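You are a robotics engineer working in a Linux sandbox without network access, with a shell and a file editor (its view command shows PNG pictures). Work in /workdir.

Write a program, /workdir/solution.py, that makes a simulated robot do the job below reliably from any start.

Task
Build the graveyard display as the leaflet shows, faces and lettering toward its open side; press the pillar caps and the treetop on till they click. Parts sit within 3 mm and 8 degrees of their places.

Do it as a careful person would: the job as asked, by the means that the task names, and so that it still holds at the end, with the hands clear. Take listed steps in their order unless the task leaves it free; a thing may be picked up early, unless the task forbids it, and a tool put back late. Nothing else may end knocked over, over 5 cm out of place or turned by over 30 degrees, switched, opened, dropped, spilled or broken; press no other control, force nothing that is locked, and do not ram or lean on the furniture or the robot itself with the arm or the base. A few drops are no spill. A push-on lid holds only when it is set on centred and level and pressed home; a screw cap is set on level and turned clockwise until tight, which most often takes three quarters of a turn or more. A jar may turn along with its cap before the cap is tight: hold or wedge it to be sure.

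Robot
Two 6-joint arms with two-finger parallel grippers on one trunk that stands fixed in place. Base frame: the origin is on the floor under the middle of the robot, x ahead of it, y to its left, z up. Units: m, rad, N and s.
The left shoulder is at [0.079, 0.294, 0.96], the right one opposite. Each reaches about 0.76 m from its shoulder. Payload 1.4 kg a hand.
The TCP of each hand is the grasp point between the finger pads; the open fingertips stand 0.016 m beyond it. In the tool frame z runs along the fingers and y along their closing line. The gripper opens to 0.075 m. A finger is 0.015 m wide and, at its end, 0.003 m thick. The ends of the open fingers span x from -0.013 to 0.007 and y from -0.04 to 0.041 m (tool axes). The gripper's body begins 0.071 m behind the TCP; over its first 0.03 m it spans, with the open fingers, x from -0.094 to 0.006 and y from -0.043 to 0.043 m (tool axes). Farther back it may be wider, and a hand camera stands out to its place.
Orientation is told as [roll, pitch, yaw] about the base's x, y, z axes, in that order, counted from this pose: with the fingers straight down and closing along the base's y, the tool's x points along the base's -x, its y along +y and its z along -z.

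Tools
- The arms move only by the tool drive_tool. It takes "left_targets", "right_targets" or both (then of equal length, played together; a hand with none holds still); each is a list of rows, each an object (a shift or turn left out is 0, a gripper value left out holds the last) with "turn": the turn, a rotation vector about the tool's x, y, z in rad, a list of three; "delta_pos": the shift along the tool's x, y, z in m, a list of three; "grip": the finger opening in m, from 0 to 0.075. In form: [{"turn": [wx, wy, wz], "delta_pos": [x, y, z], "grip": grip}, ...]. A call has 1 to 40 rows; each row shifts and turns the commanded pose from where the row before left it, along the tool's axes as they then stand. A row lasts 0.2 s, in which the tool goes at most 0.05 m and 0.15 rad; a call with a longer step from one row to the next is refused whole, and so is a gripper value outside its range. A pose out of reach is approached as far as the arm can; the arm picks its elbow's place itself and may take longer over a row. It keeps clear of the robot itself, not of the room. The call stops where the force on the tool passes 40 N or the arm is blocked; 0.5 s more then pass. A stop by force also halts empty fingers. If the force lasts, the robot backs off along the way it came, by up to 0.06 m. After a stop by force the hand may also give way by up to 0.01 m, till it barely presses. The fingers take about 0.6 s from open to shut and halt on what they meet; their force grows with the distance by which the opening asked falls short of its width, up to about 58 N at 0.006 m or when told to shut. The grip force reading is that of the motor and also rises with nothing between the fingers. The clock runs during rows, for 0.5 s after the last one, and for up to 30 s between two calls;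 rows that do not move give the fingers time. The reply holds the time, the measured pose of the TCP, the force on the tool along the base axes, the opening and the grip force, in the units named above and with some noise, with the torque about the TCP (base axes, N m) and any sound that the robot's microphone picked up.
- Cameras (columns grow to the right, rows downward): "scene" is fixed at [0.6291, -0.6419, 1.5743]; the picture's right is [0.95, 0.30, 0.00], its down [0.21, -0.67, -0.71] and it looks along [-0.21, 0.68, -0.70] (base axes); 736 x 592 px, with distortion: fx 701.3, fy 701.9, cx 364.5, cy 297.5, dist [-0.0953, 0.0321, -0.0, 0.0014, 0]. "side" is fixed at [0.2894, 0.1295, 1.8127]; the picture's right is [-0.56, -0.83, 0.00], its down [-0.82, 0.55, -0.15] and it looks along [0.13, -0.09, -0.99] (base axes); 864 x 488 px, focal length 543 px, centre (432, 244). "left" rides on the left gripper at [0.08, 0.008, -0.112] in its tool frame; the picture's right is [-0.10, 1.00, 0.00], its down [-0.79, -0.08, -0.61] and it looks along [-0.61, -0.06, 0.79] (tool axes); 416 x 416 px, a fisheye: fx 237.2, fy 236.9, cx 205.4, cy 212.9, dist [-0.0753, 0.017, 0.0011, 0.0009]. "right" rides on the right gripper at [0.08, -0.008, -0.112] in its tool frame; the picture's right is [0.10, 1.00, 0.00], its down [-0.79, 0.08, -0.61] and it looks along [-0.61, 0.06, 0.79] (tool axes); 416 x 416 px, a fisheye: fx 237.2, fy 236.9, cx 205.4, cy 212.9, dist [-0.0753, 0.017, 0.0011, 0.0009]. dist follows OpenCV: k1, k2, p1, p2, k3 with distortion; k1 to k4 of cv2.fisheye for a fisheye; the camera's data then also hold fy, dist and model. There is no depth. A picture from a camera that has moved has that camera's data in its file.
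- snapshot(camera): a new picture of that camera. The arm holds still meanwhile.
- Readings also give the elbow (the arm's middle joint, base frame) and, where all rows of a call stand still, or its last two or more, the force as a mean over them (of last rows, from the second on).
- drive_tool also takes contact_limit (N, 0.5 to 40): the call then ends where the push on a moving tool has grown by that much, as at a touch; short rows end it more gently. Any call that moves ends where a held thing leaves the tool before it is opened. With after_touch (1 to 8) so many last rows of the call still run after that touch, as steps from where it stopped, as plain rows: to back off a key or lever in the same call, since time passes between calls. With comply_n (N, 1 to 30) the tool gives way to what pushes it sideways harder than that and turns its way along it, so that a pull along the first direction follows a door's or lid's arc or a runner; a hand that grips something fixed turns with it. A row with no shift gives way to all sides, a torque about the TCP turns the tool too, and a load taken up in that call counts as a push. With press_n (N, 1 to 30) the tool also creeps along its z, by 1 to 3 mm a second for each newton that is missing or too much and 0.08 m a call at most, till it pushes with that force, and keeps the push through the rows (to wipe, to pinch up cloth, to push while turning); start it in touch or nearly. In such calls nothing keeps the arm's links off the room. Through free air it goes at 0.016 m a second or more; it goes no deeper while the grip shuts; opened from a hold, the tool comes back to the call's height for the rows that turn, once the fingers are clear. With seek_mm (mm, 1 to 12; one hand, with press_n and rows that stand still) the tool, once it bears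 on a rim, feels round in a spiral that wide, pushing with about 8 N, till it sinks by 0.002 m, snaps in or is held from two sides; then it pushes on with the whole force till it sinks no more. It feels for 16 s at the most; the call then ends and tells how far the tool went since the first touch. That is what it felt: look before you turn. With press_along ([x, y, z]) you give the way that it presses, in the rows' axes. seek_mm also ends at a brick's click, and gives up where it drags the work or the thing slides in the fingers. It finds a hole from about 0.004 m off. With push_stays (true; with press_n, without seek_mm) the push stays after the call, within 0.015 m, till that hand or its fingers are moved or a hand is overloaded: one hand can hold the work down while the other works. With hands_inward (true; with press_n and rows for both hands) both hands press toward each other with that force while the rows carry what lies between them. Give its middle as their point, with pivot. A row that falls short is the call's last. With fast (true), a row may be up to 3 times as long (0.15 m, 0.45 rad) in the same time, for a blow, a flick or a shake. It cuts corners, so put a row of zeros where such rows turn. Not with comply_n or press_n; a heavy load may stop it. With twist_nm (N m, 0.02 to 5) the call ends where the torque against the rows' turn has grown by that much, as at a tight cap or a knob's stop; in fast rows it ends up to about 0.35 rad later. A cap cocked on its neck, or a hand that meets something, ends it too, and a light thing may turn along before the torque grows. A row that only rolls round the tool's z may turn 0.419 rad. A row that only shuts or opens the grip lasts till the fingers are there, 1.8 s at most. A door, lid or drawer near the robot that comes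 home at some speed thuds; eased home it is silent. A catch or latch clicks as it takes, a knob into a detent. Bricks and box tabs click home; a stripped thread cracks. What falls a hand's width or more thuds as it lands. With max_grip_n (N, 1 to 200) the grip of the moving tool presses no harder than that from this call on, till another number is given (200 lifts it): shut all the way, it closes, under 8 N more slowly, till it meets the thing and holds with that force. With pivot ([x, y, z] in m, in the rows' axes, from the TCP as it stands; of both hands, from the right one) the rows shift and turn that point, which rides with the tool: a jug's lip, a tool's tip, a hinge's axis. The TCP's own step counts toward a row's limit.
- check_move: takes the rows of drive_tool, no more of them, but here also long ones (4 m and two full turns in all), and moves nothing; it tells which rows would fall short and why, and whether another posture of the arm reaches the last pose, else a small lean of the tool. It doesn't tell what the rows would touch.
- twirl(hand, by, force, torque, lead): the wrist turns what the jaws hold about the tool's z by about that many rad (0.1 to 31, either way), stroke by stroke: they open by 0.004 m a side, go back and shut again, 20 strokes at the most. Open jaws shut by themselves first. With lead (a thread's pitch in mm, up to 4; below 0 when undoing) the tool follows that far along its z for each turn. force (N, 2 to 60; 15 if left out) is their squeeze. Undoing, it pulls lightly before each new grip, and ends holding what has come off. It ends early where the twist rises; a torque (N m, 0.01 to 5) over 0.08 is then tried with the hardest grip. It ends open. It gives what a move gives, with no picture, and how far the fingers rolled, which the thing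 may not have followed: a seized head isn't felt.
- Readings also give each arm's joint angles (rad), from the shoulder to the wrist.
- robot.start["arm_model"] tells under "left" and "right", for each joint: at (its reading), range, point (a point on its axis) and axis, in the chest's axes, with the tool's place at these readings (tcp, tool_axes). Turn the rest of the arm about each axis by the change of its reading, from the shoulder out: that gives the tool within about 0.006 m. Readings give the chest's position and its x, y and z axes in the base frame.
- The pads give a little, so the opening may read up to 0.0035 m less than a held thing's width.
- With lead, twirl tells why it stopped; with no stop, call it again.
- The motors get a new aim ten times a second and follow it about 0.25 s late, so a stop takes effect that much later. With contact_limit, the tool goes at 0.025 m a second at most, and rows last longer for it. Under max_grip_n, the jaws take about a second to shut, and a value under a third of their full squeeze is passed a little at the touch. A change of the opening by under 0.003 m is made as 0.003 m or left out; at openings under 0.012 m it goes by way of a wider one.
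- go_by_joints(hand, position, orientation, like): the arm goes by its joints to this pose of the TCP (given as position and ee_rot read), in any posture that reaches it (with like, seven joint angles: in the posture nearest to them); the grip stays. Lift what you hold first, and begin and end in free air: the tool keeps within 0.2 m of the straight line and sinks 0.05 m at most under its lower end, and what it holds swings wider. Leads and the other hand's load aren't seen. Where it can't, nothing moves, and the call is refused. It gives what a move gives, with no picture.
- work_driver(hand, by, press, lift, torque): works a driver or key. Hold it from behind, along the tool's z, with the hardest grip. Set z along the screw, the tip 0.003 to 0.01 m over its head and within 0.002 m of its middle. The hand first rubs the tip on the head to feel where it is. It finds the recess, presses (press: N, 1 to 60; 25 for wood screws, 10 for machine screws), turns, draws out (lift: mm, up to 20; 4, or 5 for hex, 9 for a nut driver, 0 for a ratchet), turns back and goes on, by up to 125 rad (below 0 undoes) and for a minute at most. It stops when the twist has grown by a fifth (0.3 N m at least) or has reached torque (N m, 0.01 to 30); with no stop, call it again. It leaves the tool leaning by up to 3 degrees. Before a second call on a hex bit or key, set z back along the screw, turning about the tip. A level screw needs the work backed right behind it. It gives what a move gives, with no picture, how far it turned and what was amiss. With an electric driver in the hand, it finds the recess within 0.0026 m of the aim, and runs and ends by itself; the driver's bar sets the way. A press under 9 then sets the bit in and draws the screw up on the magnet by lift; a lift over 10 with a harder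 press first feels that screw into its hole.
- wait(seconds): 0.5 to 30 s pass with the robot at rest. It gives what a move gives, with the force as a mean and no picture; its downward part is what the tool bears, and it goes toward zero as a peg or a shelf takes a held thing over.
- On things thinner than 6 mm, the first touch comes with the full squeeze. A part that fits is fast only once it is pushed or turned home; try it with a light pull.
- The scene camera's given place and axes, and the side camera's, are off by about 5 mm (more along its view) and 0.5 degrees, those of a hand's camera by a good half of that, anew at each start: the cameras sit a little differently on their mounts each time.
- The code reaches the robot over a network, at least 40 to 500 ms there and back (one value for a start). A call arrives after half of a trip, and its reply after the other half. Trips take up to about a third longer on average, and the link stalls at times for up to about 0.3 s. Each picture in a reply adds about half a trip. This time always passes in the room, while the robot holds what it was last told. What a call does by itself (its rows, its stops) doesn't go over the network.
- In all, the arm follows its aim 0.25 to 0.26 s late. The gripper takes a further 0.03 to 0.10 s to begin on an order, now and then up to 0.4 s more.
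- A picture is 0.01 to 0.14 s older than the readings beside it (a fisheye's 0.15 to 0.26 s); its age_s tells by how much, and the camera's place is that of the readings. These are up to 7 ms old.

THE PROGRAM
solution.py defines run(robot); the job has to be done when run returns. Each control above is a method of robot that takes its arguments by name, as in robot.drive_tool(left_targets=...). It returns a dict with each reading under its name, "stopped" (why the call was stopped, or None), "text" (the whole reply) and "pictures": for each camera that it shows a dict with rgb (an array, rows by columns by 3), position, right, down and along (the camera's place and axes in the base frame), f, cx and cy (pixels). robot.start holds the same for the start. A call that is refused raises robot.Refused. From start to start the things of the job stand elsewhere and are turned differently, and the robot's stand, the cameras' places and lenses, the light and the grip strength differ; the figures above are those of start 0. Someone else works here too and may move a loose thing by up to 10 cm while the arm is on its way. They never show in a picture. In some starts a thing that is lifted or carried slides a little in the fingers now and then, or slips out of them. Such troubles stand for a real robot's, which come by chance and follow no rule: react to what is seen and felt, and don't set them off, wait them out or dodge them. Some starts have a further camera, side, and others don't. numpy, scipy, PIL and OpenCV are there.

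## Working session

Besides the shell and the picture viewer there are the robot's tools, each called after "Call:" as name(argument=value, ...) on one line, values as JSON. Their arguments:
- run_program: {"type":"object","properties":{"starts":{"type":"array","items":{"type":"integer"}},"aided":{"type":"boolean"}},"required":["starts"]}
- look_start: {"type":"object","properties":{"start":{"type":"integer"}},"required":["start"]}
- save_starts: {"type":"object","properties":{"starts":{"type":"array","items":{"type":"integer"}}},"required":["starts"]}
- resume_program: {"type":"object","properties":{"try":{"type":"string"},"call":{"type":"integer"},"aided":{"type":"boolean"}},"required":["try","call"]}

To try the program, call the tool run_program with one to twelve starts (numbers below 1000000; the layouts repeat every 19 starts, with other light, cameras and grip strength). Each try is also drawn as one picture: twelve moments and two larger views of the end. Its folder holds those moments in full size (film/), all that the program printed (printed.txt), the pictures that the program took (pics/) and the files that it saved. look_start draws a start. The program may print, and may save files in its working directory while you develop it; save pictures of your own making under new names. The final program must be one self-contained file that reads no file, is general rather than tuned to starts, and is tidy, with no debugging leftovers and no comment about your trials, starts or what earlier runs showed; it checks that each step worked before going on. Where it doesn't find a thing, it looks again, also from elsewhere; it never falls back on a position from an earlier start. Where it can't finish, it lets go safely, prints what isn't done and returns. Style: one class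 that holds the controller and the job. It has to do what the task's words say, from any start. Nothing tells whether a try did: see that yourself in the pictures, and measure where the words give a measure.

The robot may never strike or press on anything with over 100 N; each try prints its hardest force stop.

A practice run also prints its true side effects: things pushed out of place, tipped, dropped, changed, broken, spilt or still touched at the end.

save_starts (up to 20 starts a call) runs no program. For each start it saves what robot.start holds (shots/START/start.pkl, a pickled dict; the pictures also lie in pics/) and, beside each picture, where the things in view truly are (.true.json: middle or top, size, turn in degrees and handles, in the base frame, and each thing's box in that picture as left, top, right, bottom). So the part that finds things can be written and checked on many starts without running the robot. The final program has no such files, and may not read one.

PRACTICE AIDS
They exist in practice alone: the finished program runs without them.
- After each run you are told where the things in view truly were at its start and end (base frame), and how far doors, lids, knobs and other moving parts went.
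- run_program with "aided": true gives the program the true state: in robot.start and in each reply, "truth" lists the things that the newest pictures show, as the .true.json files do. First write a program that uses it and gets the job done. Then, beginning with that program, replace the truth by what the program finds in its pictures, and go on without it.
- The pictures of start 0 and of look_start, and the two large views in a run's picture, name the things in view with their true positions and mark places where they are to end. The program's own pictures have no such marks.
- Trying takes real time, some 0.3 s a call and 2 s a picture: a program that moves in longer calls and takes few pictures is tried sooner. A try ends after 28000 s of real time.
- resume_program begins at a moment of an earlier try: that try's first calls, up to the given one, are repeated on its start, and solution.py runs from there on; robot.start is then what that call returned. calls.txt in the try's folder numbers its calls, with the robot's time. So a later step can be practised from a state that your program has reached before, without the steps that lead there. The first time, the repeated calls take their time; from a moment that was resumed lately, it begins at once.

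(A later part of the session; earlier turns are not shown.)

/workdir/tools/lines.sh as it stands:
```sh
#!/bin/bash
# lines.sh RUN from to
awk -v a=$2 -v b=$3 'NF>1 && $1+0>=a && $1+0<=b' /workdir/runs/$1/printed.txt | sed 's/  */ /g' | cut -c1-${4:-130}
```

```bash
cd /workdir; cat src/c_vision2.py src/d_arms.py; cat tools/dev.py
```

```text
# ---------------------------------------------------------------- telling things by their paint and outline

HUE_SPREADS = (np.hypot(0.018, 0.23 * np.linalg.norm(PAINT_TONES[:, 1:], axis=1))
               + 0.09 * np.maximum(-PAINT_TONES[:, 0] - 0.7, 0))
MARKS = np.array([paint in ("text", "groove", "ink", "writing", "iron", "bark") for paint in PAINTS], np.float32)
PLAIN = np.array([paint in ("table", "wood", "label") for paint in PAINTS], np.float32)


def tones_of(image):
    logs = np.log(blurred(image, 0.9) + 4)
    return np.stack([np.log(blurred(image @ LUMA, 0.6) + 4), logs[..., 0] - logs[..., 1], logs[..., 2] - logs[..., 1]], -1)


def table_tone(image, usable):
    """The tone of the table's top: the bluest of the large bright patches in a view of it."""
    tones = tones_of(image)[usable]
    tones = tones[tones[:, 0] > np.percentile(tones[:, 0], 35)]
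    tone = tones[np.argsort(tones[:, 2] - tones[:, 1])[int(0.93 * len(tones))]]
    for _ in range(5):
        tone = np.median(tones[np.linalg.norm(tones[:, 1:] - tone[1:], axis=1) < 0.04], 0)
    return tone


def paint_colours(table):
    """The colours of all paints in a camera that gives the table this tone."""
    tones = PAINT_TONES + table
    colours = np.exp(np.c_[tones[:, 1], np.zeros(len(tones)), tones[:, 2]])
    return colours * (np.exp(tones[:, 0]) / (colours @ LUMA))[:, None] - 4


def traits_of(image, table):
    """For each pixel: its tone less that of the table nearby, how much it looks like part of a thin dark mark,
    and how far an edge may have smeared its hue."""
    tones = tones_of(image) - table
    light = np.ascontiguousarray(tones[..., 0])
    dip = np.clip((cv2.morphologyEx(light, cv2.MORPH_BLACKHAT, np.ones((9, 9))) - 0.1) / 0.25, 0, 1)
    edge = blurred(cv2.morphologyEx(light, cv2.MORPH_GRADIENT, np.ones((3, 3))), 1.0)
    bare = ((np.hypot(tones[..., 1], tones[..., 2]) < 0.03) & (edge < 0.15) & (light > -1)).astype(np.float32)
    tones[..., 0] -= smoothed(light * bare, 14) / (smoothed(bare, 14) + 0.02)
    return np.dstack([tones, dip, 0.2 * np.maximum(edge - 0.08, 0)]).reshape(-1, 5).astype(np.float16)


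def likeness(traits, paints, rise=1.0):
    """How well pixels agree with paints on faces that look upward by rise: from 0 to 1."""
    traits = traits.astype(np.float32)
    off = traits[..., :3] - PAINT_TONES[paints]
    light = off[..., 0] - 0.27 * (rise - 1)
    distance = ((light * np.where(light > 0, 4.5, 2.4 + 4 * PLAIN[paints])) ** 2
                + (off[..., 1] ** 2 + off[..., 2] ** 2) / (HUE_SPREADS[paints] ** 2 + traits[..., 4] ** 2))
    alike = 1 / (1 + (distance / 6) ** 2)
    return alike + traits[..., 3] * (MARKS[paints] * (1 - alike) - PLAIN[paints] * alike)


def expect(view, bodies, afresh=True):
    """Note in a view how near the bodies are at each pixel, and how well they or the table account for it."""
    if afresh:
        view.explained = np.maximum(view.bare, np.float32(0.75))
        view.nearness = np.where(view.usable, np.float32(0), np.float32(1e3)).ravel()
    nearness, faces = (layer.ravel() for layer in draw(view.lens, bodies, (0, 0, view.lens.width, view.lens.height), False))
    pixels = np.flatnonzero(nearness > view.nearness)
    paints = np.concatenate([body.shape.paints for body in bodies])[faces[pixels] - 1]
    rises = np.concatenate([body.shape.normals @ (view.pose @ body.place)[2, :3] for body in bodies])[faces[pixels] - 1]
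    known = np.flatnonzero((paints > 0) & (paints < CLUTTER))
    fitting = np.where(paints >= CLUTTER, np.float32(0.75), np.float32(0))
    fitting[known] = likeness(view.traits[pixels[known]], paints[known], rises[known])
    view.explained[pixels] = np.maximum(fitting, view.bare[pixels])
    view.nearness[pixels] = nearness[pixels]


def glimpse(view, points):
    """The pixel numbers of points (x, y and z tables in the camera's frame), their distances, and which are in sight."""
    columns, rows = project(view.lens, *points)
    distances = np.sqrt(points[0] ** 2 + points[1] ** 2 + points[2] ** 2)
    inside = (columns > 0) & (columns < view.lens.width - 1) & (rows > 0) & (rows < view.lens.height - 1)
    pixels = np.where(inside, (rows + 0.5).astype(np.int32) * view.lens.width + (columns + 0.5).astype(np.int32), 0)
    return pixels, distances, inside & ((distances - 5 * MM) * view.nearness[pixels] < 1)


def support(views, dots, places):
    """For each pose of a shape: how many pixels it accounts for better than the known scene does, less those
    that it accounts for worse; how many it covers; and how many of these have its paint."""
    if len(places) * len(dots.paints) > 2e5:
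        return np.hstack([support(views, dots, half) for half in np.array_split(places, 2)])
    totals = np.zeros((3, len(places)))
    rises = places[:, 2, :3].astype(np.float32) @ (dots.normals / np.linalg.norm(dots.normals, axis=0))
    for view in views:
        seen = np.moveaxis((inverse(view.pose) @ places)[:, :3], 1, 0).astype(np.float32)
        points = seen[..., :3] @ dots.points + seen[..., 3:]
        facing = -np.sum(points * (seen[..., :3] @ dots.normals), 0)
        owners, numbers = np.nonzero(facing > 0)
        pixels, distances, clear = glimpse(view, points[:, owners, numbers])
        owners, numbers, pixels = owners[clear], numbers[clear], pixels[clear]
        areas = facing[owners, numbers] * view.lens.fx ** 2 / distances[clear] ** 3
        alike = likeness(view.traits[pixels], dots.paints[numbers], rises[owners, numbers])
        alike = np.where(dots.paints[numbers] >= CLUTTER, 0.75 * (1 - view.bare[pixels]), alike)
        explained = view.explained[pixels]
        for total, share in zip(totals, (alike - explained - 0.3 * (1 - alike) * (1 - explained), 1, alike)):
            total += np.bincount(owners, areas * share, len(places))
    return totals


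def climb(views, dots, places, spread, chance, tries=14, rounds=8):
    """Move each pose to where the views support it best, by shrinking random steps about the shape's middle.

    The first steps are random mixtures of the rows of spread."""
    for scale in np.geomspace(1, 0.15, rounds):
        steps = scale * chance.normal(size=(len(places), tries, len(spread))) @ spread
        steps[:, 0] = 0
        turns = Rotation.from_rotvec(steps[..., 3:].reshape(-1, 3)).as_matrix().reshape(len(places), tries, 3, 3)
        trials = np.repeat(places[:, None], tries, 1)
        trials[..., :3, :3] = turns @ trials[..., :3, :3]
        trials[..., :3, 3] += steps[..., :3] + (places[:, None, :3, :3] - trials[..., :3, :3]) @ dots.middle
        gains = support(views, dots, trials.reshape(-1, 4, 4))[0].reshape(len(places), tries)
        places = trials[np.arange(len(places)), gains.argmax(1)]
    return places


def sliding(shift, spin):
    """Steps on a level floor, of so many mm and degrees."""
    return tumbling(shift, spin)[[0, 1, 5]]


def tumbling(shift, spin):
    """Steps in all directions, of so many mm and degrees."""
    return np.diag(np.repeat([shift, spin], 3) * UNITS)


def best_of(views, dots, places, count):
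    """The poses that the views support best."""
    return places[np.argsort(-support(views, dots, places)[0])[:count]]


def best_turned(views, kind, place, chance):
    """The best supported of the poses that a part can take on the same spot by turning on its floor."""
    views = sorted(views, key=lambda view: -support([view], kind.dots, place[None])[1, 0])[:7]
    spins = np.arange(0, 360 / (kind.turns if lean_of(place) < 10 * DEG else 1), 30) * DEG
    places = np.array([turned_about(place, apply(place, kind.shape.middle), Z * spin) for spin in spins])
    places = best_of(views, kind.dots, climb(views, kind.dots, places, sliding(3, 10), chance, 12, 5), 3)
    return best_of(views, kind.dots, climb(views, kind.dots, places, sliding(1.5, 7), chance, 20), 1)[0]


GROUND_RISE = 5 * MM
LOW_VIEW, HIGH_VIEW = 70 * MM, 110 * MM
GROUND_COLUMNS = len(np.arange(-0.122, 0.56, 0.003))
HEIGHT_CELLS = 200
SIGHT_STEPS = np.array([20, 30, 42, 56, 75, 100, 130, 170, 220]) * MM
SIDES = np.array([rot_z(yaw * DEG) @ rot_y(-40 * DEG) @ X for yaw in range(0, 360, 45)])
JITTERS = np.array([pose((x, y, 0)) for x, y in product((-1.8 * MM, 0, 1.8 * MM), repeat=2)])


def height_cells(points):
    cells = np.clip(((points[..., :2] + (0, 0.7)) / 0.007).astype(int), 0, HEIGHT_CELLS - 1)
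    return cells[..., 0], cells[..., 1]


FACE_SPINS = np.array([pose(rotation=rot_z(spin)) for spin in np.arange(0, 360, 5) * DEG])


def face_evidence(view, kind, places):
    """For each pose of a thing: how much the view speaks for the marks of its face being where that pose has them."""
    evidence = np.zeros(len(places))
    seen = np.moveaxis((inverse(view.pose) @ places)[:, :3], 1, 0)
    for marks, plain, normal, contrast in kind.face:
        points = seen[..., :3] @ (np.r_[marks, plain].T * MM) + seen[..., 3:]
        pixels, distances, clear = glimpse(view, points)
        light = view.traits[pixels, 0].astype(float)
        darker = np.median(light[:, len(marks):], 1) - light[:, :len(marks)].mean(1)
        facing = -np.sum(points[..., 0] * (seen[..., :3] @ normal), 0) / distances[:, 0]
        weight = clear.all(1) * np.clip(2 * facing - 0.4, 0, 1) * np.minimum(0.22 / distances[:, 0], 1) ** 2
        evidence += weight * np.clip(darker / contrast - 0.5, -0.5, 1) / len(kind.face)
    return evidence


# ---------------------------------------------------------------- the arms

JOINT_LOW = np.array([-2.583, -1.536, 0.035, -1.536, 0.035, -2.059])
JOINT_HIGH = np.array([3.019, 2.059, 3.054, 1.536, 3.107, 2.059])
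JOINT_READINGS = [0, 1, 3, 4, 5, 6]
JOINT_LAG = np.array([4.3, 18.0, 9.0, 10.5, 8.8, 7.6]) * 1e-3
JOINT_PLAY = np.array([2.7, 1.5, 1.5, 1.5, 1.5, 1.5]) * 1e-3
AIM_NOISE = np.diag(np.repeat([0.5 * MM, 0.0025], 3) ** 2)
UPPER_ARM, FOREARM, ELBOW_BEND = 0.264, np.hypot(0.245, 0.06), np.arctan2(0.06, 0.245)
WRIST_TO_TOOL = np.array([0.044, 0, 0.1664])
LINKS = np.array([pose(offset) for offset in ((0, 0, 0), (0.02, 0, 0), (0, 0, UPPER_ARM), (-0.06, 0, 0.245),
                                              (0, 0, 0.074), (0, 0, 0), WRIST_TO_TOOL)])
JOINT_AXES = np.array([2, 1, 1, 1, 0, 2])
JOINT_STIFFNESS = np.array([80.0, 80.0, 75.0, 10.0, 10.0, 10.0])
LINK_MASSES = [(1, (0, 0, 0.13), 1.2), (2, (-0.05, 0, 0.12), 0.9), (3, (0, 0, 0.06), 0.4), (4, (0, 0, 0.03), 0.35),
               (5, (0.005, 0, 0.07), 0.7)]
CAMERA_MOUNTS = {1: pose((0.08, 0.008, -0.1116), turn((-0.4950, -0.5468, 1.6012))),
                 -1: pose((0.08, -0.008, -0.1116), turn((-0.5330, -0.4824, 1.4158)))}
DOWNWARD = np.diag([-1.0, 1.0, -1.0])

# What lies between a joint's reading and its true angle, in mrad, as mean and spread: wander with the
# posture, offset, sag per N m, play against the last motion, and play taken up by the wrist's weight.
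FLAW_MEANS = np.r_[np.zeros(12), 0.74, 0, 5, 6, -2.7, -0.8, -0.1, -0.4, -1.2, -0.8, 2.2, 0.9, 0.7] * 1e-3
FLAW_SPREADS = np.r_[0.6, 0.6, 0.7, 1.5, 1.5, 1.5, 7, 9, 9, 40, 25, 40, 0.3, 0.7, 1.4, 6, 0.9, 0.5, 0.4, 0.6, 0.8, 0.8,
                     1, 0.7, 0.7] * 1e-3

# How far a joint trails its command, in mrad: friction at no load and per N m, and sag per N m of the three pitch joints.
FRICTION = np.array([(4.3, 4.5, 3.5, 10.3, 8.3, 7.6), (0, 1.32, 1.1, 0.5, 4, 0)]) * 1e-3
LAG_MEANS = np.r_[np.ones(6), -0.3e-3, -0.55e-3, -2e-3]
LAG_SPREADS = np.r_[np.full(6, 0.13), 0.2e-3, 0.4e-3, 3e-3]


def arm_root(side):
    return pose((0.06, 0.3 * side, 0.96))


def arm_frames(side, q):
    """The frames of the six joints and of the tool, from the arm's root, for one or many sets of angles."""
    angles = (np.asarray(q) - [0, 0, 0, 0, np.pi / 2, 0]) * [-side, 1, 1, 1, -side, -side]
    frames = np.broadcast_to(LINKS, angles.shape[:-1] + LINKS.shape).copy()
    joints, i, j = np.arange(6), (JOINT_AXES + 1) % 3, (JOINT_AXES + 2) % 3
    frames[..., joints, i, i] = frames[..., joints, j, j] = np.cos(angles)
    frames[..., joints, j, i], frames[..., joints, i, j] = np.sin(angles), -np.sin(angles)
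    for k in range(1, 7):
        frames[..., k, :, :] = frames[..., k - 1, :, :] @ frames[..., k, :, :]
    return frames


def joint_axes(side, frames):
    return np.array([-side * UP, frames[1, :3, 1], frames[2, :3, 1], frames[3, :3, 1], -side * frames[4, :3, 0],
                     -side * frames[5, :3, 2]])


def arm_jacobian(side, frames):
    axes = joint_axes(side, frames)
    return np.vstack([np.cross(axes, frames[6, :3, 3] - frames[:6, :3, 3]).T, axes.T])


def solve_arm(side, tools):
    """Joint angles for tool poses given from the arm's root, and how much the stretched arm has to spare."""
    turns = tools[..., :3, :3]
    wrist = tools[..., :3, 3] - turns @ WRIST_TO_TOOL
    bearing = np.arctan2(wrist[..., 1], wrist[..., 0])
    c, s = np.cos(bearing)[..., None], np.sin(bearing)[..., None]
    ahead, across = c * turns[..., 0, :] + s * turns[..., 1, :], c * turns[..., 1, :] - s * turns[..., 0, :]
    swing = np.arcsin(np.clip(-across[..., 2], -1, 1))
    pitch = np.arctan2(ahead[..., 2], turns[..., 2, 2]) % (2 * np.pi)
    roll = np.arctan2(across[..., 0], across[..., 1])
    x = np.hypot(wrist[..., 0], wrist[..., 1]) - 0.02 - 0.074 * np.sin(pitch)
    y = wrist[..., 2] - 0.074 * np.cos(pitch)
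    span = np.hypot(x, y)
    bend = np.arccos(np.clip((span ** 2 - UPPER_ARM ** 2 - FOREARM ** 2) / (2 * UPPER_ARM * FOREARM), -1, 1))
    shoulder = np.arctan2(x, y) - np.arctan2(FOREARM * np.sin(bend), UPPER_ARM + FOREARM * np.cos(bend))
    q = np.stack([-side * bearing, shoulder, bend + ELBOW_BEND, pitch - shoulder - bend - ELBOW_BEND,
                  np.pi / 2 - side * swing, -side * roll], -1)
    return q, UPPER_ARM + FOREARM - span


def joint_loads(side, q):
    frames = arm_frames(side, q)
    moments = np.zeros((6, 3))
    for link, centre, mass in LINK_MASSES:
        moments[:link + 1] += 9.81 * mass * (apply(frames[link], centre) - frames[:link + 1, :3, 3])
    axes = joint_axes(side, frames)
    return moments[:, 0] * axes[:, 1] - moments[:, 1] * axes[:, 0]


def flaw_table(side, q, way):
    """The matrix that turns an arm's flaws into errors of its joint angles."""
    load = joint_loads(side, q)
    return np.hstack([np.eye(6), np.eye(6), np.diag(load)[:, 1:5], np.diag(way), np.diag(np.tanh(load / 0.03))[:, 3:]])


def lag_table(side, q, way):
    """The matrix that turns an arm's lags into the lead that each joint's command needs."""
    load = joint_loads(side, q)
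    return np.hstack([np.diag(way * (FRICTION[0] + FRICTION[1] * np.abs(load))), np.diag(load)[:, 1:4]])


def hand_turn(bearing, tilt):
    """A hand that points down, then is tilted so that its fingers reach out toward the bearing."""
    return rot_z(bearing) @ rot_y(-tilt) @ DOWNWARD


def lever(offset):
    """The matrix that carries a nudge about one point over to a point this far from it."""
    out = np.eye(6)
    out[:3, 3:] = -skew(offset)
    return out


def both(rotation):
    return np.kron(np.eye(2), rotation)




# ======================= dev harness
import pickle, os, time, resource
np.set_printoptions(precision=2, suppress=True, linewidth=200)
T0, LIMIT = time.time(), 4500
D6 = np.array([1e3] * 3 + [1 / DEG] * 3)
def extra(r): return [l for l in r['text'].split('\n') if not (l.startswith(('left_', 'right_', 'chest', 't:', 'drive_tool t', 'wait t', 'go_by_joints t', 'stops so far')) or 'joints allow' in l)]
def show(im, s=4, g=0.7):
    im = (255 * (np.clip(im, 0, 255) / 255.) ** g).astype(np.uint8)[::-1, ::-1, ::-1]
    return cv2.resize(im, None, fx=s, fy=s, interpolation=cv2.INTER_CUBIC if s >= 1 else cv2.INTER_AREA)
def trio(v, c, s=3):
    b = c.box; return np.hstack([show(v.image[b[1]:b[3], b[0]:b[2]], s), show(c.painting, s), show(128 + 3 * c.error * v.usable[b[1]:b[3], b[0]:b[2], None], s, 1)])
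class Tap:
    def __init__(s, robot): s.r = robot; s.start = robot.start; s.Refused = robot.Refused; s.n = 0; s.truth = robot.start.get('truth'); s.t = 0; s.pic = None
    def __getattr__(s, name):
        f = getattr(s.r, name)
        def g(**k):
            r = f(**k); s.n += 1; s.t = r.get('t', s.t)
            if r.get('truth'): s.truth = r['truth']
            if name == 'snapshot': s.pic = r['pictures'][k['camera']]
            return r
        return g
NAMES = {'plinth': 'plinth', 'yellow': 'yellow pumpkin', 'orange': 'orange pumpkin', 'mound': 'mound', 'cross': 'cross', 'headstone': 'headstone', 'doll': 'doll', 'ghost': 'ghost', 'trunk': 'trunk', 'pillar': 'pillar', 'fence': 'fence'}
def truths(T):
    T = T['things'] if isinstance(T, dict) else T
    return [([v for k, v in NAMES.items() if k in t['name']][0], pose([*t['centre'][:2], t['centre'][2] - t['size'][2] / 2], rot_z(t['yaw'] * DEG))) for t in T]
MIDS = {'yellow pumpkin': (0, 0, .012), 'orange pumpkin': (0, 0, .0145), 'doll': (0, -.0025, .0225), 'ghost': (0, 0, .0195)}
def f1(a): return '[' + ' '.join('%.1f' % x for x in np.ravel(a)) + ']'
class Dev(Builder):
    pics = True
    def __init__(s, robot): Builder.__init__(s, Tap(robot))
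    def follow(s, arm, path, rest=0, free=True, **o):
        a0, c0 = arm.angles.copy(), arm.command.copy(); s.sent = []
        r = Builder.follow(s, arm, path, rest, free, **o)
        with open('moves.pkl', 'ab') as f: pickle.dump(dict(n=s.robot.n, side=arm.side, a0=a0, c0=c0, path=np.array(path), sent=np.array(s.sent), a1=arm.angles.copy(), c1=arm.command.copy(), rest=rest, free=free, lags=arm.lags.copy(), force=arm.force, held=bool(arm.held)), f)
        s.sent = []
        return r
    def send(s, arm, commands, grip=None, **o): s.sent = getattr(s, 'sent', []) + list(commands); return Builder.send(s, arm, commands, grip, **o)
    def put(s, k, T, sp): t = [t for t in s.all(k) if t.lost][0]; s.reset(t, None, T, sp); t.faced = True; return t
    def from_truth(s):
        for k, T in truths(s.robot.truth):
            T[2, 3] = TABLE + (.004 if k in ('fence', 'cross', 'trunk') else 0)
            if k == 'doll': T = T @ pose((0, .0025, 0))
            s.put(k, T, [2, 2, .1, .06, .06, 1] if k != 'plinth' else [1, 1, .01, .01, .01, .6])
        f = s.all('fence'); P = np.mean([t.place for t in f], 0); P = pose([*P[:2, 3], TABLE], f[0].place[:3, :3] @ rot_z(np.pi * (f[0].place[1, 0] > 0))); s.put('rack', P, [2, 2, .1, .06, .06, 1])
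        s.put('stand', P @ pose((.3885, .003, 0)), [2, 2, .1, .06, .06, 1]); s.put('leaflet', P @ pose((.19, .105, 0)), [1] * 6)
    def all(s, k): return [t for t in s.things if t.kind.name == k]
    def say(s, *a): print(s.robot.n, *a)
    def bearing(s, arm, p): d = np.asarray(p)[:2] - arm_root(arm.side)[:2, 3]; return np.arctan2(d[1], d[0])

    def note(s, what, *a):
        if what == 'track':
            v, t, f = a
            s.say(' ', t.kind.name, f'q{f.misfit:.2f} s{f.surprise:.1f} b{f.backing:.2f}' if f else 'none', s.err(t), *(['held', f1(t.place[:3, 3] * 1e3)] if t is v.arm.held else []))
            if f and s.pics: b = f.copy.box; cv2.imwrite(f'{s.robot.n:03d}_{t.kind.name.split()[0]}.png', trio(v, f.copy, min(3, 300 / max(b[2] - b[0], b[3] - b[1]))))
        elif what == 'reply':
            e = extra(a[0])
            if e or a[0]['stopped']: s.say('  !', a[0]['stopped'], e)
        elif what == 'lag':
            if a[1] > 25: s.say('  lag', f1(a[0] * 1e3), 's%.0f' % a[1])
        elif what == 'opinion': s.say('  opinion', a[0].kind.name, f'q{a[1].misfit:.2f} s{a[1].surprise:.1f} b{a[1].backing:.2f}', f1(a[2]))
        elif what == 'gap': s.say('GAP', a[0].kind.name, f1(s.where(a[0])[:3, 3] * 1e3), f'{a[1]:.0f}/{a[2]:.0f}')
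        elif what == 'landed': s.say('  landed', f1(a[0] * D6), f1(a[1].force))
        elif what == 'grip': s.say(f'  grip {a[0].gap*1e3:.1f} of {a[1].width*1e3:.1f}, {a[0].squeeze} N')
        elif what in ('try', 'down', 'hover'): s.say(' ', what, f1(a[0] * 1e3 - [0, 0, a[2].depth * 1e3 * (what != 'down')]), 'aside', f1(a[1][:2] * 1e3), 'F', a[3].force[2])
        elif what == 'placed':
            d = difference(s.relate(s.plinth, a[0])[0], a[1].place) * D6; d[5] = wrap(d[5], 360 / a[0].kind.turns); s.say('PLACED', a[1].name, f1(d), *a[2:])
        elif what == 'found': s.say('FOUND', a[0].kind.name, f1(s.where(a[0])[:3, 3] * 1e3), 'up', f1(s.where(a[0])[2, :3]), 'yaw %.0f' % (yaw_of(s.where(a[0])) / DEG), f1(a[1]), s.err(a[0]))
        elif what == 'plan':
            t, name, m = a
            s.say(f'PLAN t{s.robot.t:.0f} cpu{time.process_time():.0f}', name + ('' if t.kind.name in name else ':' + t.kind.name), f1(s.where(t)[:2, 3] * 1e3), *([m.arm.name, f'cost {m.cost:.1f} DUMP {f1(m.tool[:3,3]*1e3)}' if not hasattr(m, 'grasp') else f'cost {m.cost:.1f} to {m.seat.name if m.seat else f1((m.tool@inverse(m.held))[:2,3]*1e3)} tilts {180-lean_of(s.where(t) @ m.grasp)/DEG:.0f} {180-lean_of(m.tool)/DEG:.0f} w{m.width*1e3:.0f} z{apply(m.held,m.spot)[2]*1e3:.0f} lean {m.leaning}'] if m else ['NONE']))
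        elif what == 'keep':
            s.keep(a[0])
            if time.time() - T0 > LIMIT: raise KeyboardInterrupt
        elif what == 'trouble': s.say('TROUBLE', a[0] if type(a[0]) is RuntimeError else 'BUG ' + __import__('traceback').format_exc(-4))
        else: s.say(what.upper() if what in ('trouble', 'drag', 'faced', 'audit') else '  ' + what, *[f1(x) if isinstance(x, np.ndarray) else '%.2f' % x if isinstance(x, float) else x for x in a])
    def err(s, t):
        T = s.robot.truth; T = T['things'] if isinstance(T, dict) else T or []
        C = [np.array(x['centre']) for x in T if t.kind.name.split()[0] in x['name']]; P = [np.array(x['centre']) for x in T if 'plinth' in x['name']]
        if P: s.true_plinth = P[0]
        if not C or not hasattr(s, 'true_plinth') or t is s.plinth: return ''
        c = apply(s.where(t), MIDS.get(t.kind.name, t.shape.middle)) - apply(s.where(s.plinth), [0, 0, .0135]) + s.true_plinth + [0, 0, .0005]
        return 'err' + f1((c - min(C, key=lambda x: norm(x - c))) * 1e3)
    def keep(s, tag):
        shared = {id(s.robot): ('robot', 0), **{id(k): ('kind', n) for n, k in KINDS.items()}, **{id(k.shape): ('shape', n) for n, k in KINDS.items()}, **{id(a.lens): ('lens', a.name) for a in s.arms}}
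        with open(f'state_{s.robot.n:04d}.pkl', 'wb') as f:
            P = pickle.Pickler(f); P.persistent_id = lambda o: shared.get(id(o)); P.dump((s.robot.n, s.__dict__))
def restored(cls, robot, path):
    s = cls.__new__(cls); U = pickle.Unpickler(open(path, 'rb')); run = os.path.dirname(path); tap = Tap(robot); L = {}
    def load(k):
        if k[0] == 'lens':
            if k[1] not in L: L[k[1]] = make_lens(pickle.load(open(run + '/lenses.pkl', 'rb'))[k[1]])
            return L[k[1]]
        return tap if k[0] == 'robot' else KINDS[k[1]] if k[0] == 'kind' else KINDS[k[1]].shape
    U.persistent_load = load; tap.n, d = U.load(); s.doubtful = False; s.__dict__.update(d)
    for a in s.arms:
        if not hasattr(a, 'aim'): a.lags, a.doubt, a.surprise = LAG_MEANS.copy(), np.diag(np.r_[np.zeros(6), LAG_SPREADS] ** 2), 0; s.rebase(a, a.command, 4)
    if robot.start.get('t'): __import__('shutil').copy(run + '/lenses.pkl', 'lenses.pkl')
    return s
def begin(robot):
    pickle.dump({c: robot.start['pictures'][c] for c in ('left', 'right')}, open('lenses.pkl', 'wb')); return Dev(robot)
```

```bash
cd /workdir; cat tools/off.py tools/sv.py tools/dry.py tools/res.sh tools/brief.py; ls runs | tail -30; df -h . | tail -1
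```

```text
# offline: exec(open('tools/off.py').read()); s=load('034_start1')
import os,glob,sys
os.environ['OPENBLAS_NUM_THREADS']='1'
exec(compile(''.join(open(f).read() for f in sorted(glob.glob('/workdir/src/[a-y]_*.py'))+['/workdir/tools/dev.py']),'/workdir/tmp/all.py','exec'))
open('/workdir/tmp/all.py','w').write(''.join(open(f).read() for f in sorted(glob.glob('/workdir/src/[a-y]_*.py'))+['/workdir/tools/dev.py']))
class NoRobot:
    start={}
    class Refused(Exception): pass
def load(run,n=None):
    fs=sorted(glob.glob(f'/workdir/runs/{run}/state_*.pkl')); f=fs[-1] if n is None else [x for x in fs if int(x[-8:-4])<=n][-1]
    print(f); return restored(Dev,NoRobot(),f)
import json
class Replay:
    """Gives the recorded pictures of a run by call number."""
    start={}
    class Refused(Exception): pass
    def __init__(s,run):
        d='/workdir/runs/'+run; snaps=[int(l.split()[0]) for l in open(d+'/calls.txt') if 'snapshot' in l]
        fs=[f for f in sorted(glob.glob(d+'/pics/*.png'),key=lambda f:int(f.split('/')[-1].split('_')[0]) if f.split('/')[-1][0].isdigit() else 0) if '/000_' not in f and '_end' not in f]
        s.files=dict(zip(snaps[-len(fs):],fs)); s.at=0
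    def snapshot(s,camera):
        f=s.files[s.at]; p=json.load(open(f[:-4]+'.json')); p['rgb']=cv2.imread(f)[...,::-1]; s.last=p
        if 'centre' in p: p['cx'],p['cy']=p['centre']
        return {'pictures':{camera:p}}
def shot(s,R,arm,n):
    s.robot.r=R; R.at=n; s.robot.n=n-1; return s.snapshot(arm)
def shot2(s,R,n):
    R.at=n; name='left' if 'left' in R.files[n] else 'right'; arm=s.arms[name=='right']; p=R.snapshot(name)['pictures'][name]
    arm.position=(inverse(arm_root(arm.side)) @ given_pose(p) @ inverse(CAMERA_MOUNTS[arm.side]))[:3,3]; arm.gap=.075; arm.way=np.zeros(6); s.wander(arm,.3); return shot(s,R,arm,n)
def true_of(st,word):
    T=json.load(open(glob.glob(f'/workdir/shots/{st}/pics/*scene.true.json')[0])); T=T['things'] if isinstance(T,dict) else T
    return [t for t in T if word in t['name']]
# survey replay: exec(open('/workdir/tools/sv.py').read()); s,views=replay('047_start123')
exec(open('/workdir/tools/off.py').read())
def replay(run,quiet=True,cls=None):
    s=load(run,0) if not quiet else restored(cls or Dev,NoRobot(),f'/workdir/runs/{run}/state_0000.pkl'); s.pics=False; R=Replay(run)
    if quiet: s.note=lambda *a:None
    end=sorted(int(f[-8:-4]) for f in glob.glob(f'/workdir/runs/{run}/state_*'))[1]
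    views=[]; last=None
    for n in sorted(k for k in R.files if k<=end):
        v=shot2(s,R,n)
        if v.arm is not last:
            s.study_hand(v)
            if not (s.watch_plinth(v) and (not s.rack.lost or s.find_bench(v))): print('overview failed',n); continue
            views.append(s.observe(v,False)); s.find_leaflet(views); last=v.arm
        else: views.append(s.observe(v))
    s.find_leaflet(views)
    return s,views
exec(open('/workdir/tools/off.py').read())
os.chdir('/workdir/tmp/out')
class Dry(Dev):
    quiet=True
    def follow(s,arm,path,rest=0,free=True,**o):
        arm.angles=arm.command=path[-1]; s.robot.n+=1
        if o.get('grip') is not None: arm.gap=o['grip']
        return {'stopped':None}
    def send(s,arm,commands,grip=None,**o):
        if grip is not None: arm.gap=grip or s.width
    width=0
    def pinch(s,thing,move):
        s.width=move.width
        try: Builder.pinch(s,thing,move)
        finally: s.width=0
    def draw_out(s,*a): pass
    def snapshot(s,arm): return None
    def track(s,*a): return True
    def track_held(s,*a): pass
    def screened(s,*a): return False
    def watch_plinth(s,v): return True
    def notice_gaps(s,v): pass
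    def inspect(s,t):
        if t.signs[36]>t.signs[0]+.3 and t.kind.name=='headstone': t.place=t.place@FACE_SPINS[36]
        t.faced=True
    def audit(s): pass
    def search(s,t): t.searches+=1
    def keep(s,tag): pass
    def click(s,*a): return True
    def insert(s,thing,seat,move):
        arm=move.arm; goal=s.seat_pose(seat)@pose(rotation=s.seat_pose(seat)[:3,:3].T@(move.tool@inverse(move.held))[:3,:3])@inverse(thing.place)
        s.travel(arm,shifted(goal,Z*(seat.depth+HOVER))); s.check_room(arm,goal,move.width,[thing]); s.glide(arm,goal); thing.fast=seat.kind.name=='cap'
    def note(s,what,*a):
        if what=='trouble':
            s.log.append((str(a[0]) if type(a[0]) is RuntimeError else __import__('traceback').format_exc(-3))+':'+(s.busy.kind.name if s.busy else ''))
            if len(s.log)>s.stop: raise KeyboardInterrupt
        if what=='plan': s.costs.append((a[1],a[2].cost))
        if what in('plan','trouble','drag','handle','fork') and not s.quiet: Dev.note(s,what,*a)
def dry(run,n=None,quiet=True,stop=8,go=True):
    fs=sorted(glob.glob(f'/workdir/runs/{run}/state_*.pkl')); f=[x for x in fs if int(x[-8:-4])>=25][0] if n is None else [x for x in fs if int(x[-8:-4])<=n][-1]
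    s=restored(Dry,NoRobot(),f); s.quiet,s.log,s.costs,s.stop,s.surveyed=quiet,[],[],stop,True
    for a in s.arms:
        if 'fixed' in run: a.angles=a.command=s.readings_for(a,pose((0.28,0.45*a.side,0.98),hand_turn(0,15*DEG))); a.parked=True
    for t in s.things: t.failures=0 if n is None else t.failures; t.setbacks=0
    if not go: return s
    t0=time.process_time()
    try: s.build()
    except KeyboardInterrupt: print('gave up at',next(x.name for x in SEATS if not s.done(x)))
    print(run,'moves',len(s.costs),'drags',s.drags,'cpu %.0f'%(time.process_time()-t0),dict(Counter(s.log)),[(n,round(float(c))) for n,c in s.costs if c>4],flush=True)
    return s
RUNS={k:f'fixed{k}' for k in range(19)}
def why(s,t,st=None,top=6):
    g=grasp_table(t.kind); st=st or s.source_station(t,g); obs=s.obstacles([t]); names=['beam','furn']+[x.kind.name for x in s.things if x is not t and not x.lost]
    print(t.kind.name,f1(st.place[:3,3]*1e3),'up',f1(st.place[2,:3]),'yaw %.0f'%(yaw_of(st.place)/DEG),'hopeful',np.isfinite(st.costs).sum((1,2)))
    for i,arm in enumerate(s.arms):
        I=np.argwhere(np.isfinite(st.costs[i])); I=I[s.chance.permutation(len(I))[:400]]; rows=[]
        for f,v in I:
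            T=st.place@g.tools[f,v]; P,strain=s.strain(arm,approaches(T[None],st.rise)[:,0]); rows.append((s.room_for(arm,P,g.openings[f,v],obs).min()-9*np.isinf(strain.max()),f,v,T,P,strain))
        rows.sort(key=lambda r:-r[0]); seen=set()
        for r,f,v,T,P,strain in rows:
            k=(round(lean_of(T),1),round(np.arctan2(T[1,2],T[0,2]),1))
            if k in seen or len(seen)>=top: continue
            seen.add(k); own=s.room_for(arm,P,g.openings[f,v],[])
            print('  ',arm.name,'tilt %.0f bear %.0f z%.0f'%(180-lean_of(T)/DEG,np.arctan2(T[1,2],T[0,2])/DEG,apply(g.held[f,v],g.spots[f])[2]*1e3),'strain %.1f %.1f'%(strain[0],strain.max()),'tab %.1f'%(own.min()*1e3),[(n,round(float(q.min())*1e3),int(q.argmin())) for n,o in zip(names,obs) for q in [s.room_for(arm,P,g.openings[f,v],[o])] if q.min()<min(own.min()-1e-4,.003)][:3])
def route_why(s,arm,goal,gap):
    other=s.other(arm); names=['beam','furn']+[x.kind.name for x in s.things if x is not arm.held and not x.lost]+['other']
    obs=s.obstacles([arm.held])+[s.arm_obstacle(other,s.posture(other),other.gap,0.03)]; load=apply(arm.held.place,arm.held.kind.points) if arm.held else None
    for nm,q in (('start',s.posture(arm)),('goal',goal)):
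        T=arm.root.place@arm_frames(arm.side,q)[6]; own=s.room_for(arm,q[None],gap,[],False,load,.03)[0]
        print('   ',arm.name,nm,f1(T[:3,3]*1e3),'tilt %.0f'%(180-lean_of(T)/DEG),q.round(2),'held' if arm.held else '','gap %.0f own %.0f'%(gap*1e3,own*1e3),[(n,round(float(r)*1e3)) for n,o in zip(names,obs) for r in s.room_for(arm,q[None],gap,[o],False,load,.03) if r<min(own,.02)-1e-4])
def _route(s,arm,goal,gap,strictness):
    r=Builder.route(s,arm,goal,gap,strictness)
    if r is None and strictness<.31 and len(s.log)<2: route_why(s,arm,goal,gap)
    return r
Dry.route=_route
if __name__=='__main__' and 'dry.py' in sys.argv[0]:
    for k in [int(x) for x in sys.argv[1:] if x!='v'] or RUNS: dry(RUNS[k],quiet='v' not in sys.argv)
#!/bin/bash
# res.sh RUN CALL [pics]
cd /workdir; (printf "STATE='/workdir/runs/$1/state_%04d.pkl'; PICS=${3:-False}\n" $2; cat tmp/r.py) > tmp/r2.py; ls runs/$1/state_$(printf %04d $2).pkl && tools/mk.sh tmp/r2.py
import sys,re,glob
# usage: brief.py RUNPREFIX [level]
lev=int(sys.argv[2]) if len(sys.argv)>2 else 1
_p=print; seen={}
def print(*a):
    k=re.sub(r'[-\d. ]+','',' '.join(map(str,a)))
    if a[0]=='==': seen.clear()
    seen[k]=seen.get(k,0)+1
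    if seen[k]<=3: _p(*a, *(['(more of these hidden)'] if seen[k]==3 else []))
for d in sorted(glob.glob(f'/workdir/runs/{sys.argv[1]}*')):
    n=0; print('==',d.split('/')[-1]); tb=False; late=False; plans=0; plan=None
    for l in open(d+'/printed.txt'):
        l=re.sub(' +',' ',l.rstrip()); w=l.split()
        if l.startswith('Traceback'): tb=True
        if tb and w and 'END' not in l: print(l[:150]); continue
        if len(w)<2: continue
        if w[1]=='try': n+=1
        elif w[1]=='PLAN':
            n=0; late=True; plans+=1; plan=re.sub(r'cpu\d+ ','',l)[:115]
            if lev: print(plan); plan=None
        elif w[1]=='PLACED':
            if lev and (w[-1] in('True','False')) or 'False' in w: print('  ',n,l[:120])
        elif w[1] in('TROUBLE','!','END','GAP') or w[0] in('Not','The') or (w[1]=='FOUND' and late and lev) or (lev and w[1] in('DRAG','FACED','handle','fork')):
            if w[1]=='!' and 'snap' in l: continue
            if plan and w[1] in('TROUBLE','!'): print(plan); plan=None
            print('  ',l[:150], f'plans {plans}' if w[1]=='END' else '')
end17
end18
end2
end3
end4
end5
end6
end7
end8
end9
fixed
fixed0
fixed1
fixed10
fixed11
fixed12
fixed13
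fixed14
fixed15
fixed16
fixed17
fixed18
fixed2
fixed3
fixed4
fixed5
fixed6
fixed7
fixed8
fixed9
/dev/vda        252G  6.9G   75G   9% /
```

```bash
cd /workdir; ls runs | grep 047; grep -n "fence" runs/047_start121/printed.txt | grep -E "PLAN|TROUBLE|FOUND|PLACED" | head -30 | cut -c1-170; echo; grep -E "PLAN.*fence" runs/04[57]_*/printed.txt | sed 's/.*start//; s/printed.txt://' | cut -c1-140 | grep True
```

```text
047_start104
047_start105
047_start113
047_start121
047_start123
047_start127
047_start140
047_start142
047_start159
047_start99
3:4 FOUND fence [472.1 119.3 744.0] up [0.0 0.0 1.0] yaw -45 [152.9 753.7 559.0] 
4:4 FOUND fence [499.0 146.5 744.0] up [0.0 0.0 1.0] yaw -45 [114.7 722.5 508.1] 
5:4 FOUND fence [525.9 173.6 744.0] up [0.0 0.0 1.0] yaw -45 [69.8 678.7 444.3] 
495:578 PLAN t1352 cpu116 back fence [463.9 115.2] left cost 1.2 to back fence tilts 30 30 w4 z39 lean False
515:601 PLACED back fence [0.1 0.1 -0.0 1.2 -0.2 -0.8] True
516:601 PLAN t1398 cpu118 left fence [491.0 142.1] right cost 4.1 to left fence tilts 28 10 w4 z39 lean True
525:612 TROUBLE the fence has slipped out of the fingers
527:614 FOUND fence [463.9 115.1 744.0] up [0.0 0.0 1.0] yaw -45 [219.7 4351.8 2072.4] 
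529:614 PLAN t1432 cpu119 left fence [463.9 115.1] right cost 3.1 to left fence tilts 17 10 w4 z39 lean True
537:628 TROUBLE the fence has slipped out of the fingers
539:631 FOUND fence [463.9 115.2 744.0] up [0.0 0.0 1.0] yaw -45 [305.8 3487.7 1629.9] 
541:631 PLAN t1465 cpu121 left fence [463.9 115.2] right cost 3.7 to left fence tilts 36 30 w4 z39 lean True
549:645 TROUBLE the fence has slipped out of the fingers
552:648 FOUND fence [464.0 115.2 744.0] up [0.0 0.0 1.0] yaw -45 [380.0 3049.1 1645.5] 
554:648 PLAN t1501 cpu122 left fence [464.0 115.2] right cost 3.9 to left fence tilts 36 30 w4 z39 lean True
556:650 TROUBLE the fence is not where it was
559:653 FOUND fence [491.1 142.1 744.0] up [0.0 0.0 1.0] yaw -45 [498.7 2307.6 1485.6] 
561:653 PLAN t1514 cpu124 left fence [491.1 142.1] right cost 5.0 to left fence tilts 26 0 w4 z39 lean True
567:664 TROUBLE the fence has slipped out of the fingers
569:667 FOUND fence [463.9 115.2 744.0] up [0.0 0.0 1.0] yaw -45 [996.1 4891.8 2662.2] 
571:667 PLAN t1548 cpu125 left fence [463.9 115.2] right cost 3.8 to left fence tilts 24 20 w4 z39 lean True
577:677 TROUBLE the fence has slipped out of the fingers
580:679 FOUND fence [464.0 115.2 744.0] up [0.0 0.0 1.0] yaw -45 [87.2 2372.9 1218.7] 
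582:679 PLAN t1576 cpu127 left fence [464.0 115.2] right cost 3.7 to left fence tilts 24 20 w4 z39 lean True
588:689 TROUBLE the fence has slipped out of the fingers
591:691 FOUND fence [464.0 115.2 744.0] up [0.0 0.0 1.0] yaw -45 [426.9 2748.4 1486.6] 
593:691 PLAN t1603 cpu128 left fence [464.0 115.2] right cost 4.1 to left fence tilts 24 20 w4 z39 lean True
598:696 FOUND fence [464.0 115.2 744.0] up [0.0 0.0 1.0] yaw -45 [113.5 2493.4 1313.8] 
600:696 PLAN t1616 cpu129 left fence [464.0 115.2] right cost 3.8 to left fence tilts 36 30 w4 z39 lean True
606:706 TROUBLE the fence has slipped out of the fingers

100/470 PLAN t994 cpu85 left fence [593.6 215.8] left cost 1.8 to left fence tilts 13 10 w4 z39 lean True
100/502 PLAN t1047 cpu87 right fence [631.9 216.4] left cost 3.1 to right fence tilts 33 30 w4 z39 lean True
101/546 PLAN t1166 cpu89 left fence [608.8 300.7] left cost 2.1 to left fence tilts 13 10 w4 z39 lean True
101/574 PLAN t1215 cpu91 right fence [647.2 300.2] left cost 3.4 to right fence tilts 22 10 w4 z39 lean True
103/397 PLAN t776 cpu58 left fence [595.1 295.6] left cost 1.7 to left fence tilts 13 10 w4 z39 lean True
103/425 PLAN t821 cpu61 right fence [633.4 295.0] left cost 2.7 to right fence tilts 17 10 w4 z39 lean True
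106/399 PLAN t826 cpu57 left fence [594.9 253.5] left cost 1.8 to left fence tilts 13 10 w4 z39 lean True
106/424 PLAN t874 cpu59 right fence [632.9 253.4] left cost 2.9 to right fence tilts 24 20 w4 z39 lean True
112/447 PLAN t1063 cpu67 left fence [587.9 313.2] left cost 1.7 to left fence tilts 13 10 w4 z39 lean True
112/473 PLAN t1117 cpu69 right fence [626.1 313.6] left cost 2.6 to right fence tilts 17 10 w4 z39 lean True
104/439 PLAN t1065 cpu84 back fence [610.8 202.1] left cost 3.0 to back fence tilts 41 40 w4 z39 lean True
104/467 PLAN t1124 cpu86 left fence [648.9 201.9] left cost 3.5 to left fence tilts 28 20 w4 z39 lean True
104/500 PLAN t1189 cpu89 right fence [687.1 201.8] left cost 5.1 to right fence tilts 39 30 w4 z39 lean True
105/396 PLAN t887 cpu65 back fence [609.0 243.6] left cost 4.9 to back fence tilts 33 30 w4 z39 lean True
105/424 PLAN t938 cpu68 left fence [647.1 242.6] left cost 3.4 to left fence tilts 22 10 w4 z39 lean True
105/456 PLAN t1001 cpu70 right fence [685.3 241.7] left cost 4.7 to right fence tilts 32 20 w4 z39 lean True
113/411 PLAN t921 cpu61 right fence [586.9 253.8] left cost 2.0 to right fence tilts 21 20 w4 z39 lean True
121/601 PLAN t1398 cpu118 left fence [491.0 142.1] right cost 4.1 to left fence tilts 28 10 w4 z39 lean True
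121/614 PLAN t1432 cpu119 left fence [463.9 115.1] right cost 3.1 to left fence tilts 17 10 w4 z39 lean True
121/631 PLAN t1465 cpu121 left fence [463.9 115.2] right cost 3.7 to left fence tilts 36 30 w4 z39 lean True
121/648 PLAN t1501 cpu122 left fence [464.0 115.2] right cost 3.9 to left fence tilts 36 30 w4 z39 lean True
121/653 PLAN t1514 cpu124 left fence [491.1 142.1] right cost 5.0 to left fence tilts 26 0 w4 z39 lean True
121/667 PLAN t1548 cpu125 left fence [463.9 115.2] right cost 3.8 to left fence tilts 24 20 w4 z39 lean True
121/679 PLAN t1576 cpu127 left fence [464.0 115.2] right cost 3.7 to left fence tilts 24 20 w4 z39 lean True
121/691 PLAN t1603 cpu128 left fence [464.0 115.2] right cost 4.1 to left fence tilts 24 20 w4 z39 lean True
121/696 PLAN t1616 cpu129 left fence [464.0 115.2] right cost 3.8 to left fence tilts 36 30 w4 z39 lean True
121/708 PLAN t1639 cpu131 left fence [464.0 115.2] right cost 4.2 to left fence tilts 17 10 w4 z39 lean True
121/715 PLAN t1656 cpu132 left fence [464.0 115.3] right cost 4.0 to left fence tilts 17 10 w4 z39 lean True
121/732 PLAN t1693 cpu134 left fence [464.0 115.3] right cost 4.6 to left fence tilts 28 20 w4 z39 lean True
121/746 PLAN t1726 cpu135 left fence [464.0 115.3] right cost 4.3 to left fence tilts 17 10 w4 z39 lean True
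121/763 PLAN t1759 cpu136 left fence [464.0 115.3] right cost 3.8 to left fence tilts 17 10 w4 z39 lean True
121/768 PLAN t1774 cpu138 left fence [464.0 115.3] right cost 4.6 to left fence tilts 20 0 w4 z39 lean True
121/784 PLAN t1804 cpu139 left fence [464.0 115.3] right cost 4.2 to left fence tilts 20 0 w4 z39 lean True
121/797 PLAN t1828 cpu141 left fence [491.1 142.2] right cost 4.8 to left fence tilts 32 20 w4 z39 lean True
121/811 PLAN t1863 cpu142 left fence [464.0 115.3] right cost 4.7 to left fence tilts 36 30 w4 z39 lean True
121/823 PLAN t1900 cpu144 left fence [450.2 125.6] right cost 4.6 to left fence tilts 17 10 w4 z39 lean True
121/840 PLAN t1937 cpu146 left fence [491.1 142.2] right cost 4.9 to left fence tilts 28 10 w4 z39 lean True
121/853 PLAN t1961 cpu147 left fence [464.0 115.3] right cost 4.8 to left fence tilts 17 10 w4 z39 lean True
121/858 PLAN t1974 cpu148 left fence [464.0 115.3] right cost 4.3 to left fence tilts 17 10 w4 z39 lean True
121/870 PLAN t2001 cpu149 left fence [464.0 115.4] right cost 4.2 to left fence tilts 28 20 w4 z39 lean True
140/601 PLAN t1265 cpu92 left fence [490.3 140.2] right cost 4.1 to left fence tilts 28 10 w4 z39 lean True
140/631 PLAN t1326 cpu94 right fence [517.5 167.2] right cost 5.2 to right fence tilts 37 20 w4 z39 lean True
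140/651 PLAN t1379 cpu96 right fence [463.3 113.3] right cost 3.7 to right fence tilts 36 30 w4 z39 lean True
140/666 PLAN t1418 cpu97 right fence [517.4 167.3] right cost 5.6 to right fence tilts 37 20 w4 z39 lean True
140/683 PLAN t1464 cpu99 right fence [517.4 167.2] right cost 6.6 to right fence tilts 33 10 w4 z39 lean True
140/699 PLAN t1495 cpu100 right fence [517.4 167.2] right cost 6.2 to right fence tilts 33 10 w4 z39 lean True
140/723 PLAN t1556 cpu104 right fence [517.4 167.2] right cost 7.1 to right fence tilts 33 10 w4 z39 lean True
140/766 PLAN t1686 cpu118 right fence [517.5 167.2] right cost 6.1 to right fence tilts 33 10 w4 z39 lean True
142/466 PLAN t1015 cpu83 back fence [609.6 199.3] left cost 3.0 to back fence tilts 41 40 w4 z39 lean True
142/492 PLAN t1059 cpu85 left fence [647.7 199.1] left cost 3.5 to left fence tilts 28 20 w4 z39 lean True
142/519 PLAN t1105 cpu88 right fence [685.8 199.0] left cost 5.0 to right fence tilts 39 30 w4 z39 lean True
99/464 PLAN t988 cpu83 right fence [587.8 351.8] left cost 1.8 to right fence tilts 13 10 w4 z39 lean True
```

```bash
cd /workdir; tools/lines.sh 047_start121 601 616 170; tools/lines.sh 047_start140 601 655 170
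```

```text
601 plinth q0.17 s0.5 b0.48 
601 fence q0.19 s1.4 b0.55 
601 PLACED back fence [0.1 0.1 -0.0 1.2 -0.2 -0.8] True
601 PLAN t1398 cpu118 left fence [491.0 142.1] right cost 4.1 to left fence tilts 28 10 w4 z39 lean True
604 fence q0.38 s2.0 b0.61 
606 landed [-0.8 -0.7 -0.5 -0.0 0.1 0.2] [-2.4 -1.9 0.4]
607 grip 6.1 of 4.0, 19.9 N
608 pull 2.00 6.10 [0.4 0.3 1.3 0.1 -0.1 0.0]
609 pull 3.50 6.00 [0.6 -0.0 2.0 0.0 -0.0 -0.0]
610 pull 5.00 6.00 [0.4 0.3 2.2 0.1 -0.1 -0.0]
611 pull 6.50 6.30 [2.0 1.4 11.3 0.5 -0.6 -0.0]
612 ! stopped in row 5 (right hand): the held thing left the tool; the commanded pose is now the measured one ['stopped in row 5 (right hand): the held thing left the too
612 TROUBLE the fence has slipped out of the fingers
614 FOUND fence [463.9 115.1 744.0] up [0.0 0.0 1.0] yaw -45 [219.7 4351.8 2072.4] 
614 rack q0.81 s1.6 b0.33 
614 PLAN t1432 cpu119 left fence [463.9 115.1] right cost 3.1 to left fence tilts 17 10 w4 z39 lean True
616 fence q0.75 s5.6 b0.36 
601 plinth q0.17 s1.3 b0.49 
601 fence q0.29 s3.2 b0.43 
601 PLACED back fence [0.3 0.5 -0.0 2.1 -0.4 -1.9] True
601 PLAN t1265 cpu92 left fence [490.3 140.2] right cost 4.1 to left fence tilts 28 10 w4 z39 lean True
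604 fence q0.35 s1.8 b0.53 
606 landed [-0.3 1.1 0.7 -0.1 0.1 -0.1] [-2.1 -3.1 -0.2]
607 grip 5.9 of 4.0, 24.1 N
608 pull 2.00 5.90 [0.2 -0.4 0.8 -0.1 -0.0 -0.1]
609 pull 3.50 5.90 [0.7 0.3 2.0 0.0 -0.1 -0.0]
610 pull 5.00 5.90 [0.6 0.2 2.4 -0.0 -0.1 -0.0]
611 pull 6.50 6.30 [1.7 1.2 8.9 0.1 -0.2 -0.1]
612 pull 8.00 3.20 [28.0 29.3 64.3 7.9 -8.1 0.3]
615 fence q0.24 s1.9 b1.00 held [5.5 -0.0 49.5]
617 fence q0.24 s0.8 b1.00 held [3.9 -0.1 52.6]
617 plinth q0.17 s1.8 b0.51 
617 pillar q0.12 s1.0 b0.33 
617 pillar q0.14 s1.0 b0.37 
619 hover [-1.8 -0.6 7.2] aside [0.0 0.0] F 0.26
620 fence q0.19 s0.8 b1.00 held [4.0 -0.0 52.6]
620 plinth q0.17 s1.7 b0.51 
620 pillar q0.13 s0.6 b0.37 
620 pillar q0.20 s1.7 b0.28 
622 hover [0.0 0.3 0.7] aside [0.0 0.0] F -0.5
623 try [-0.0 0.2 -6.7] aside [0.0 0.0] F -0.3
628 fence q0.15 s1.4 b1.00 held [4.2 -0.1 52.5]
628 down [-0.1 -0.2 3.7] aside [0.0 0.0] F 4.76
631 plinth q0.17 s1.6 b0.50 
631 fence q0.09 s1.1 b0.34 
631 PLACED left fence [0.3 0.0 -0.0 -0.9 -1.0 -0.3] True
631 PLAN t1326 cpu94 right fence [517.5 167.2] right cost 5.2 to right fence tilts 37 20 w4 z39 lean True
633 fence q0.31 s2.9 b0.70 
635 landed [-1.8 -2.0 0.6 -0.2 0.4 -0.1] [-1.8 -1.7 0.5]
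638 landed [1.0 0.2 0.8 0.1 -0.1 0.2] [-0.5 0.4 0.3]
639 grip 8.4 of 4.0, 19.2 N
640 pull 2.00 7.30 [-1.5 -1.5 1.2 -0.4 0.6 -0.2]
641 pull 3.50 7.30 [-1.5 -2.0 0.9 -0.3 0.5 -0.3]
642 pull 5.00 7.00 [-0.8 -1.8 1.8 -0.1 0.3 -0.3]
643 pull 6.50 6.60 [0.5 -0.0 11.6 0.3 0.1 -0.4]
644 ! stopped in row 4 (right hand): the held thing left the tool; the commanded pose is now the measured one ['stopped in row 4 (right hand): the held thing left the too
644 TROUBLE the fence has slipped out of the fingers
646 rack q0.08 s1.6 b0.59 
648 lag [-2.4 -2.8 2.6 -15.0 -0.7 -4.3] s31
649 plinth q0.37 s1.4 b0.42 
649 rack q0.17 s0.9 b0.72 
650 lag [-1.2 -3.2 5.1 -13.7 -7.2 0.1] s32
651 FOUND fence [463.3 113.3 744.0] up [0.0 0.0 1.0] yaw -45 [109.9 2145.6 2119.0] 
651 rack q0.13 s0.9 b0.92 
651 PLAN t1379 cpu96 right fence [463.3 113.3] right cost 3.7 to right fence tilts 36 30 w4 z39 lean True
652 lag [-2.3 0.3 -1.5 -17.5 -2.3 -4.6] s41
654 fence q0.40 s3.4 b0.32 
```

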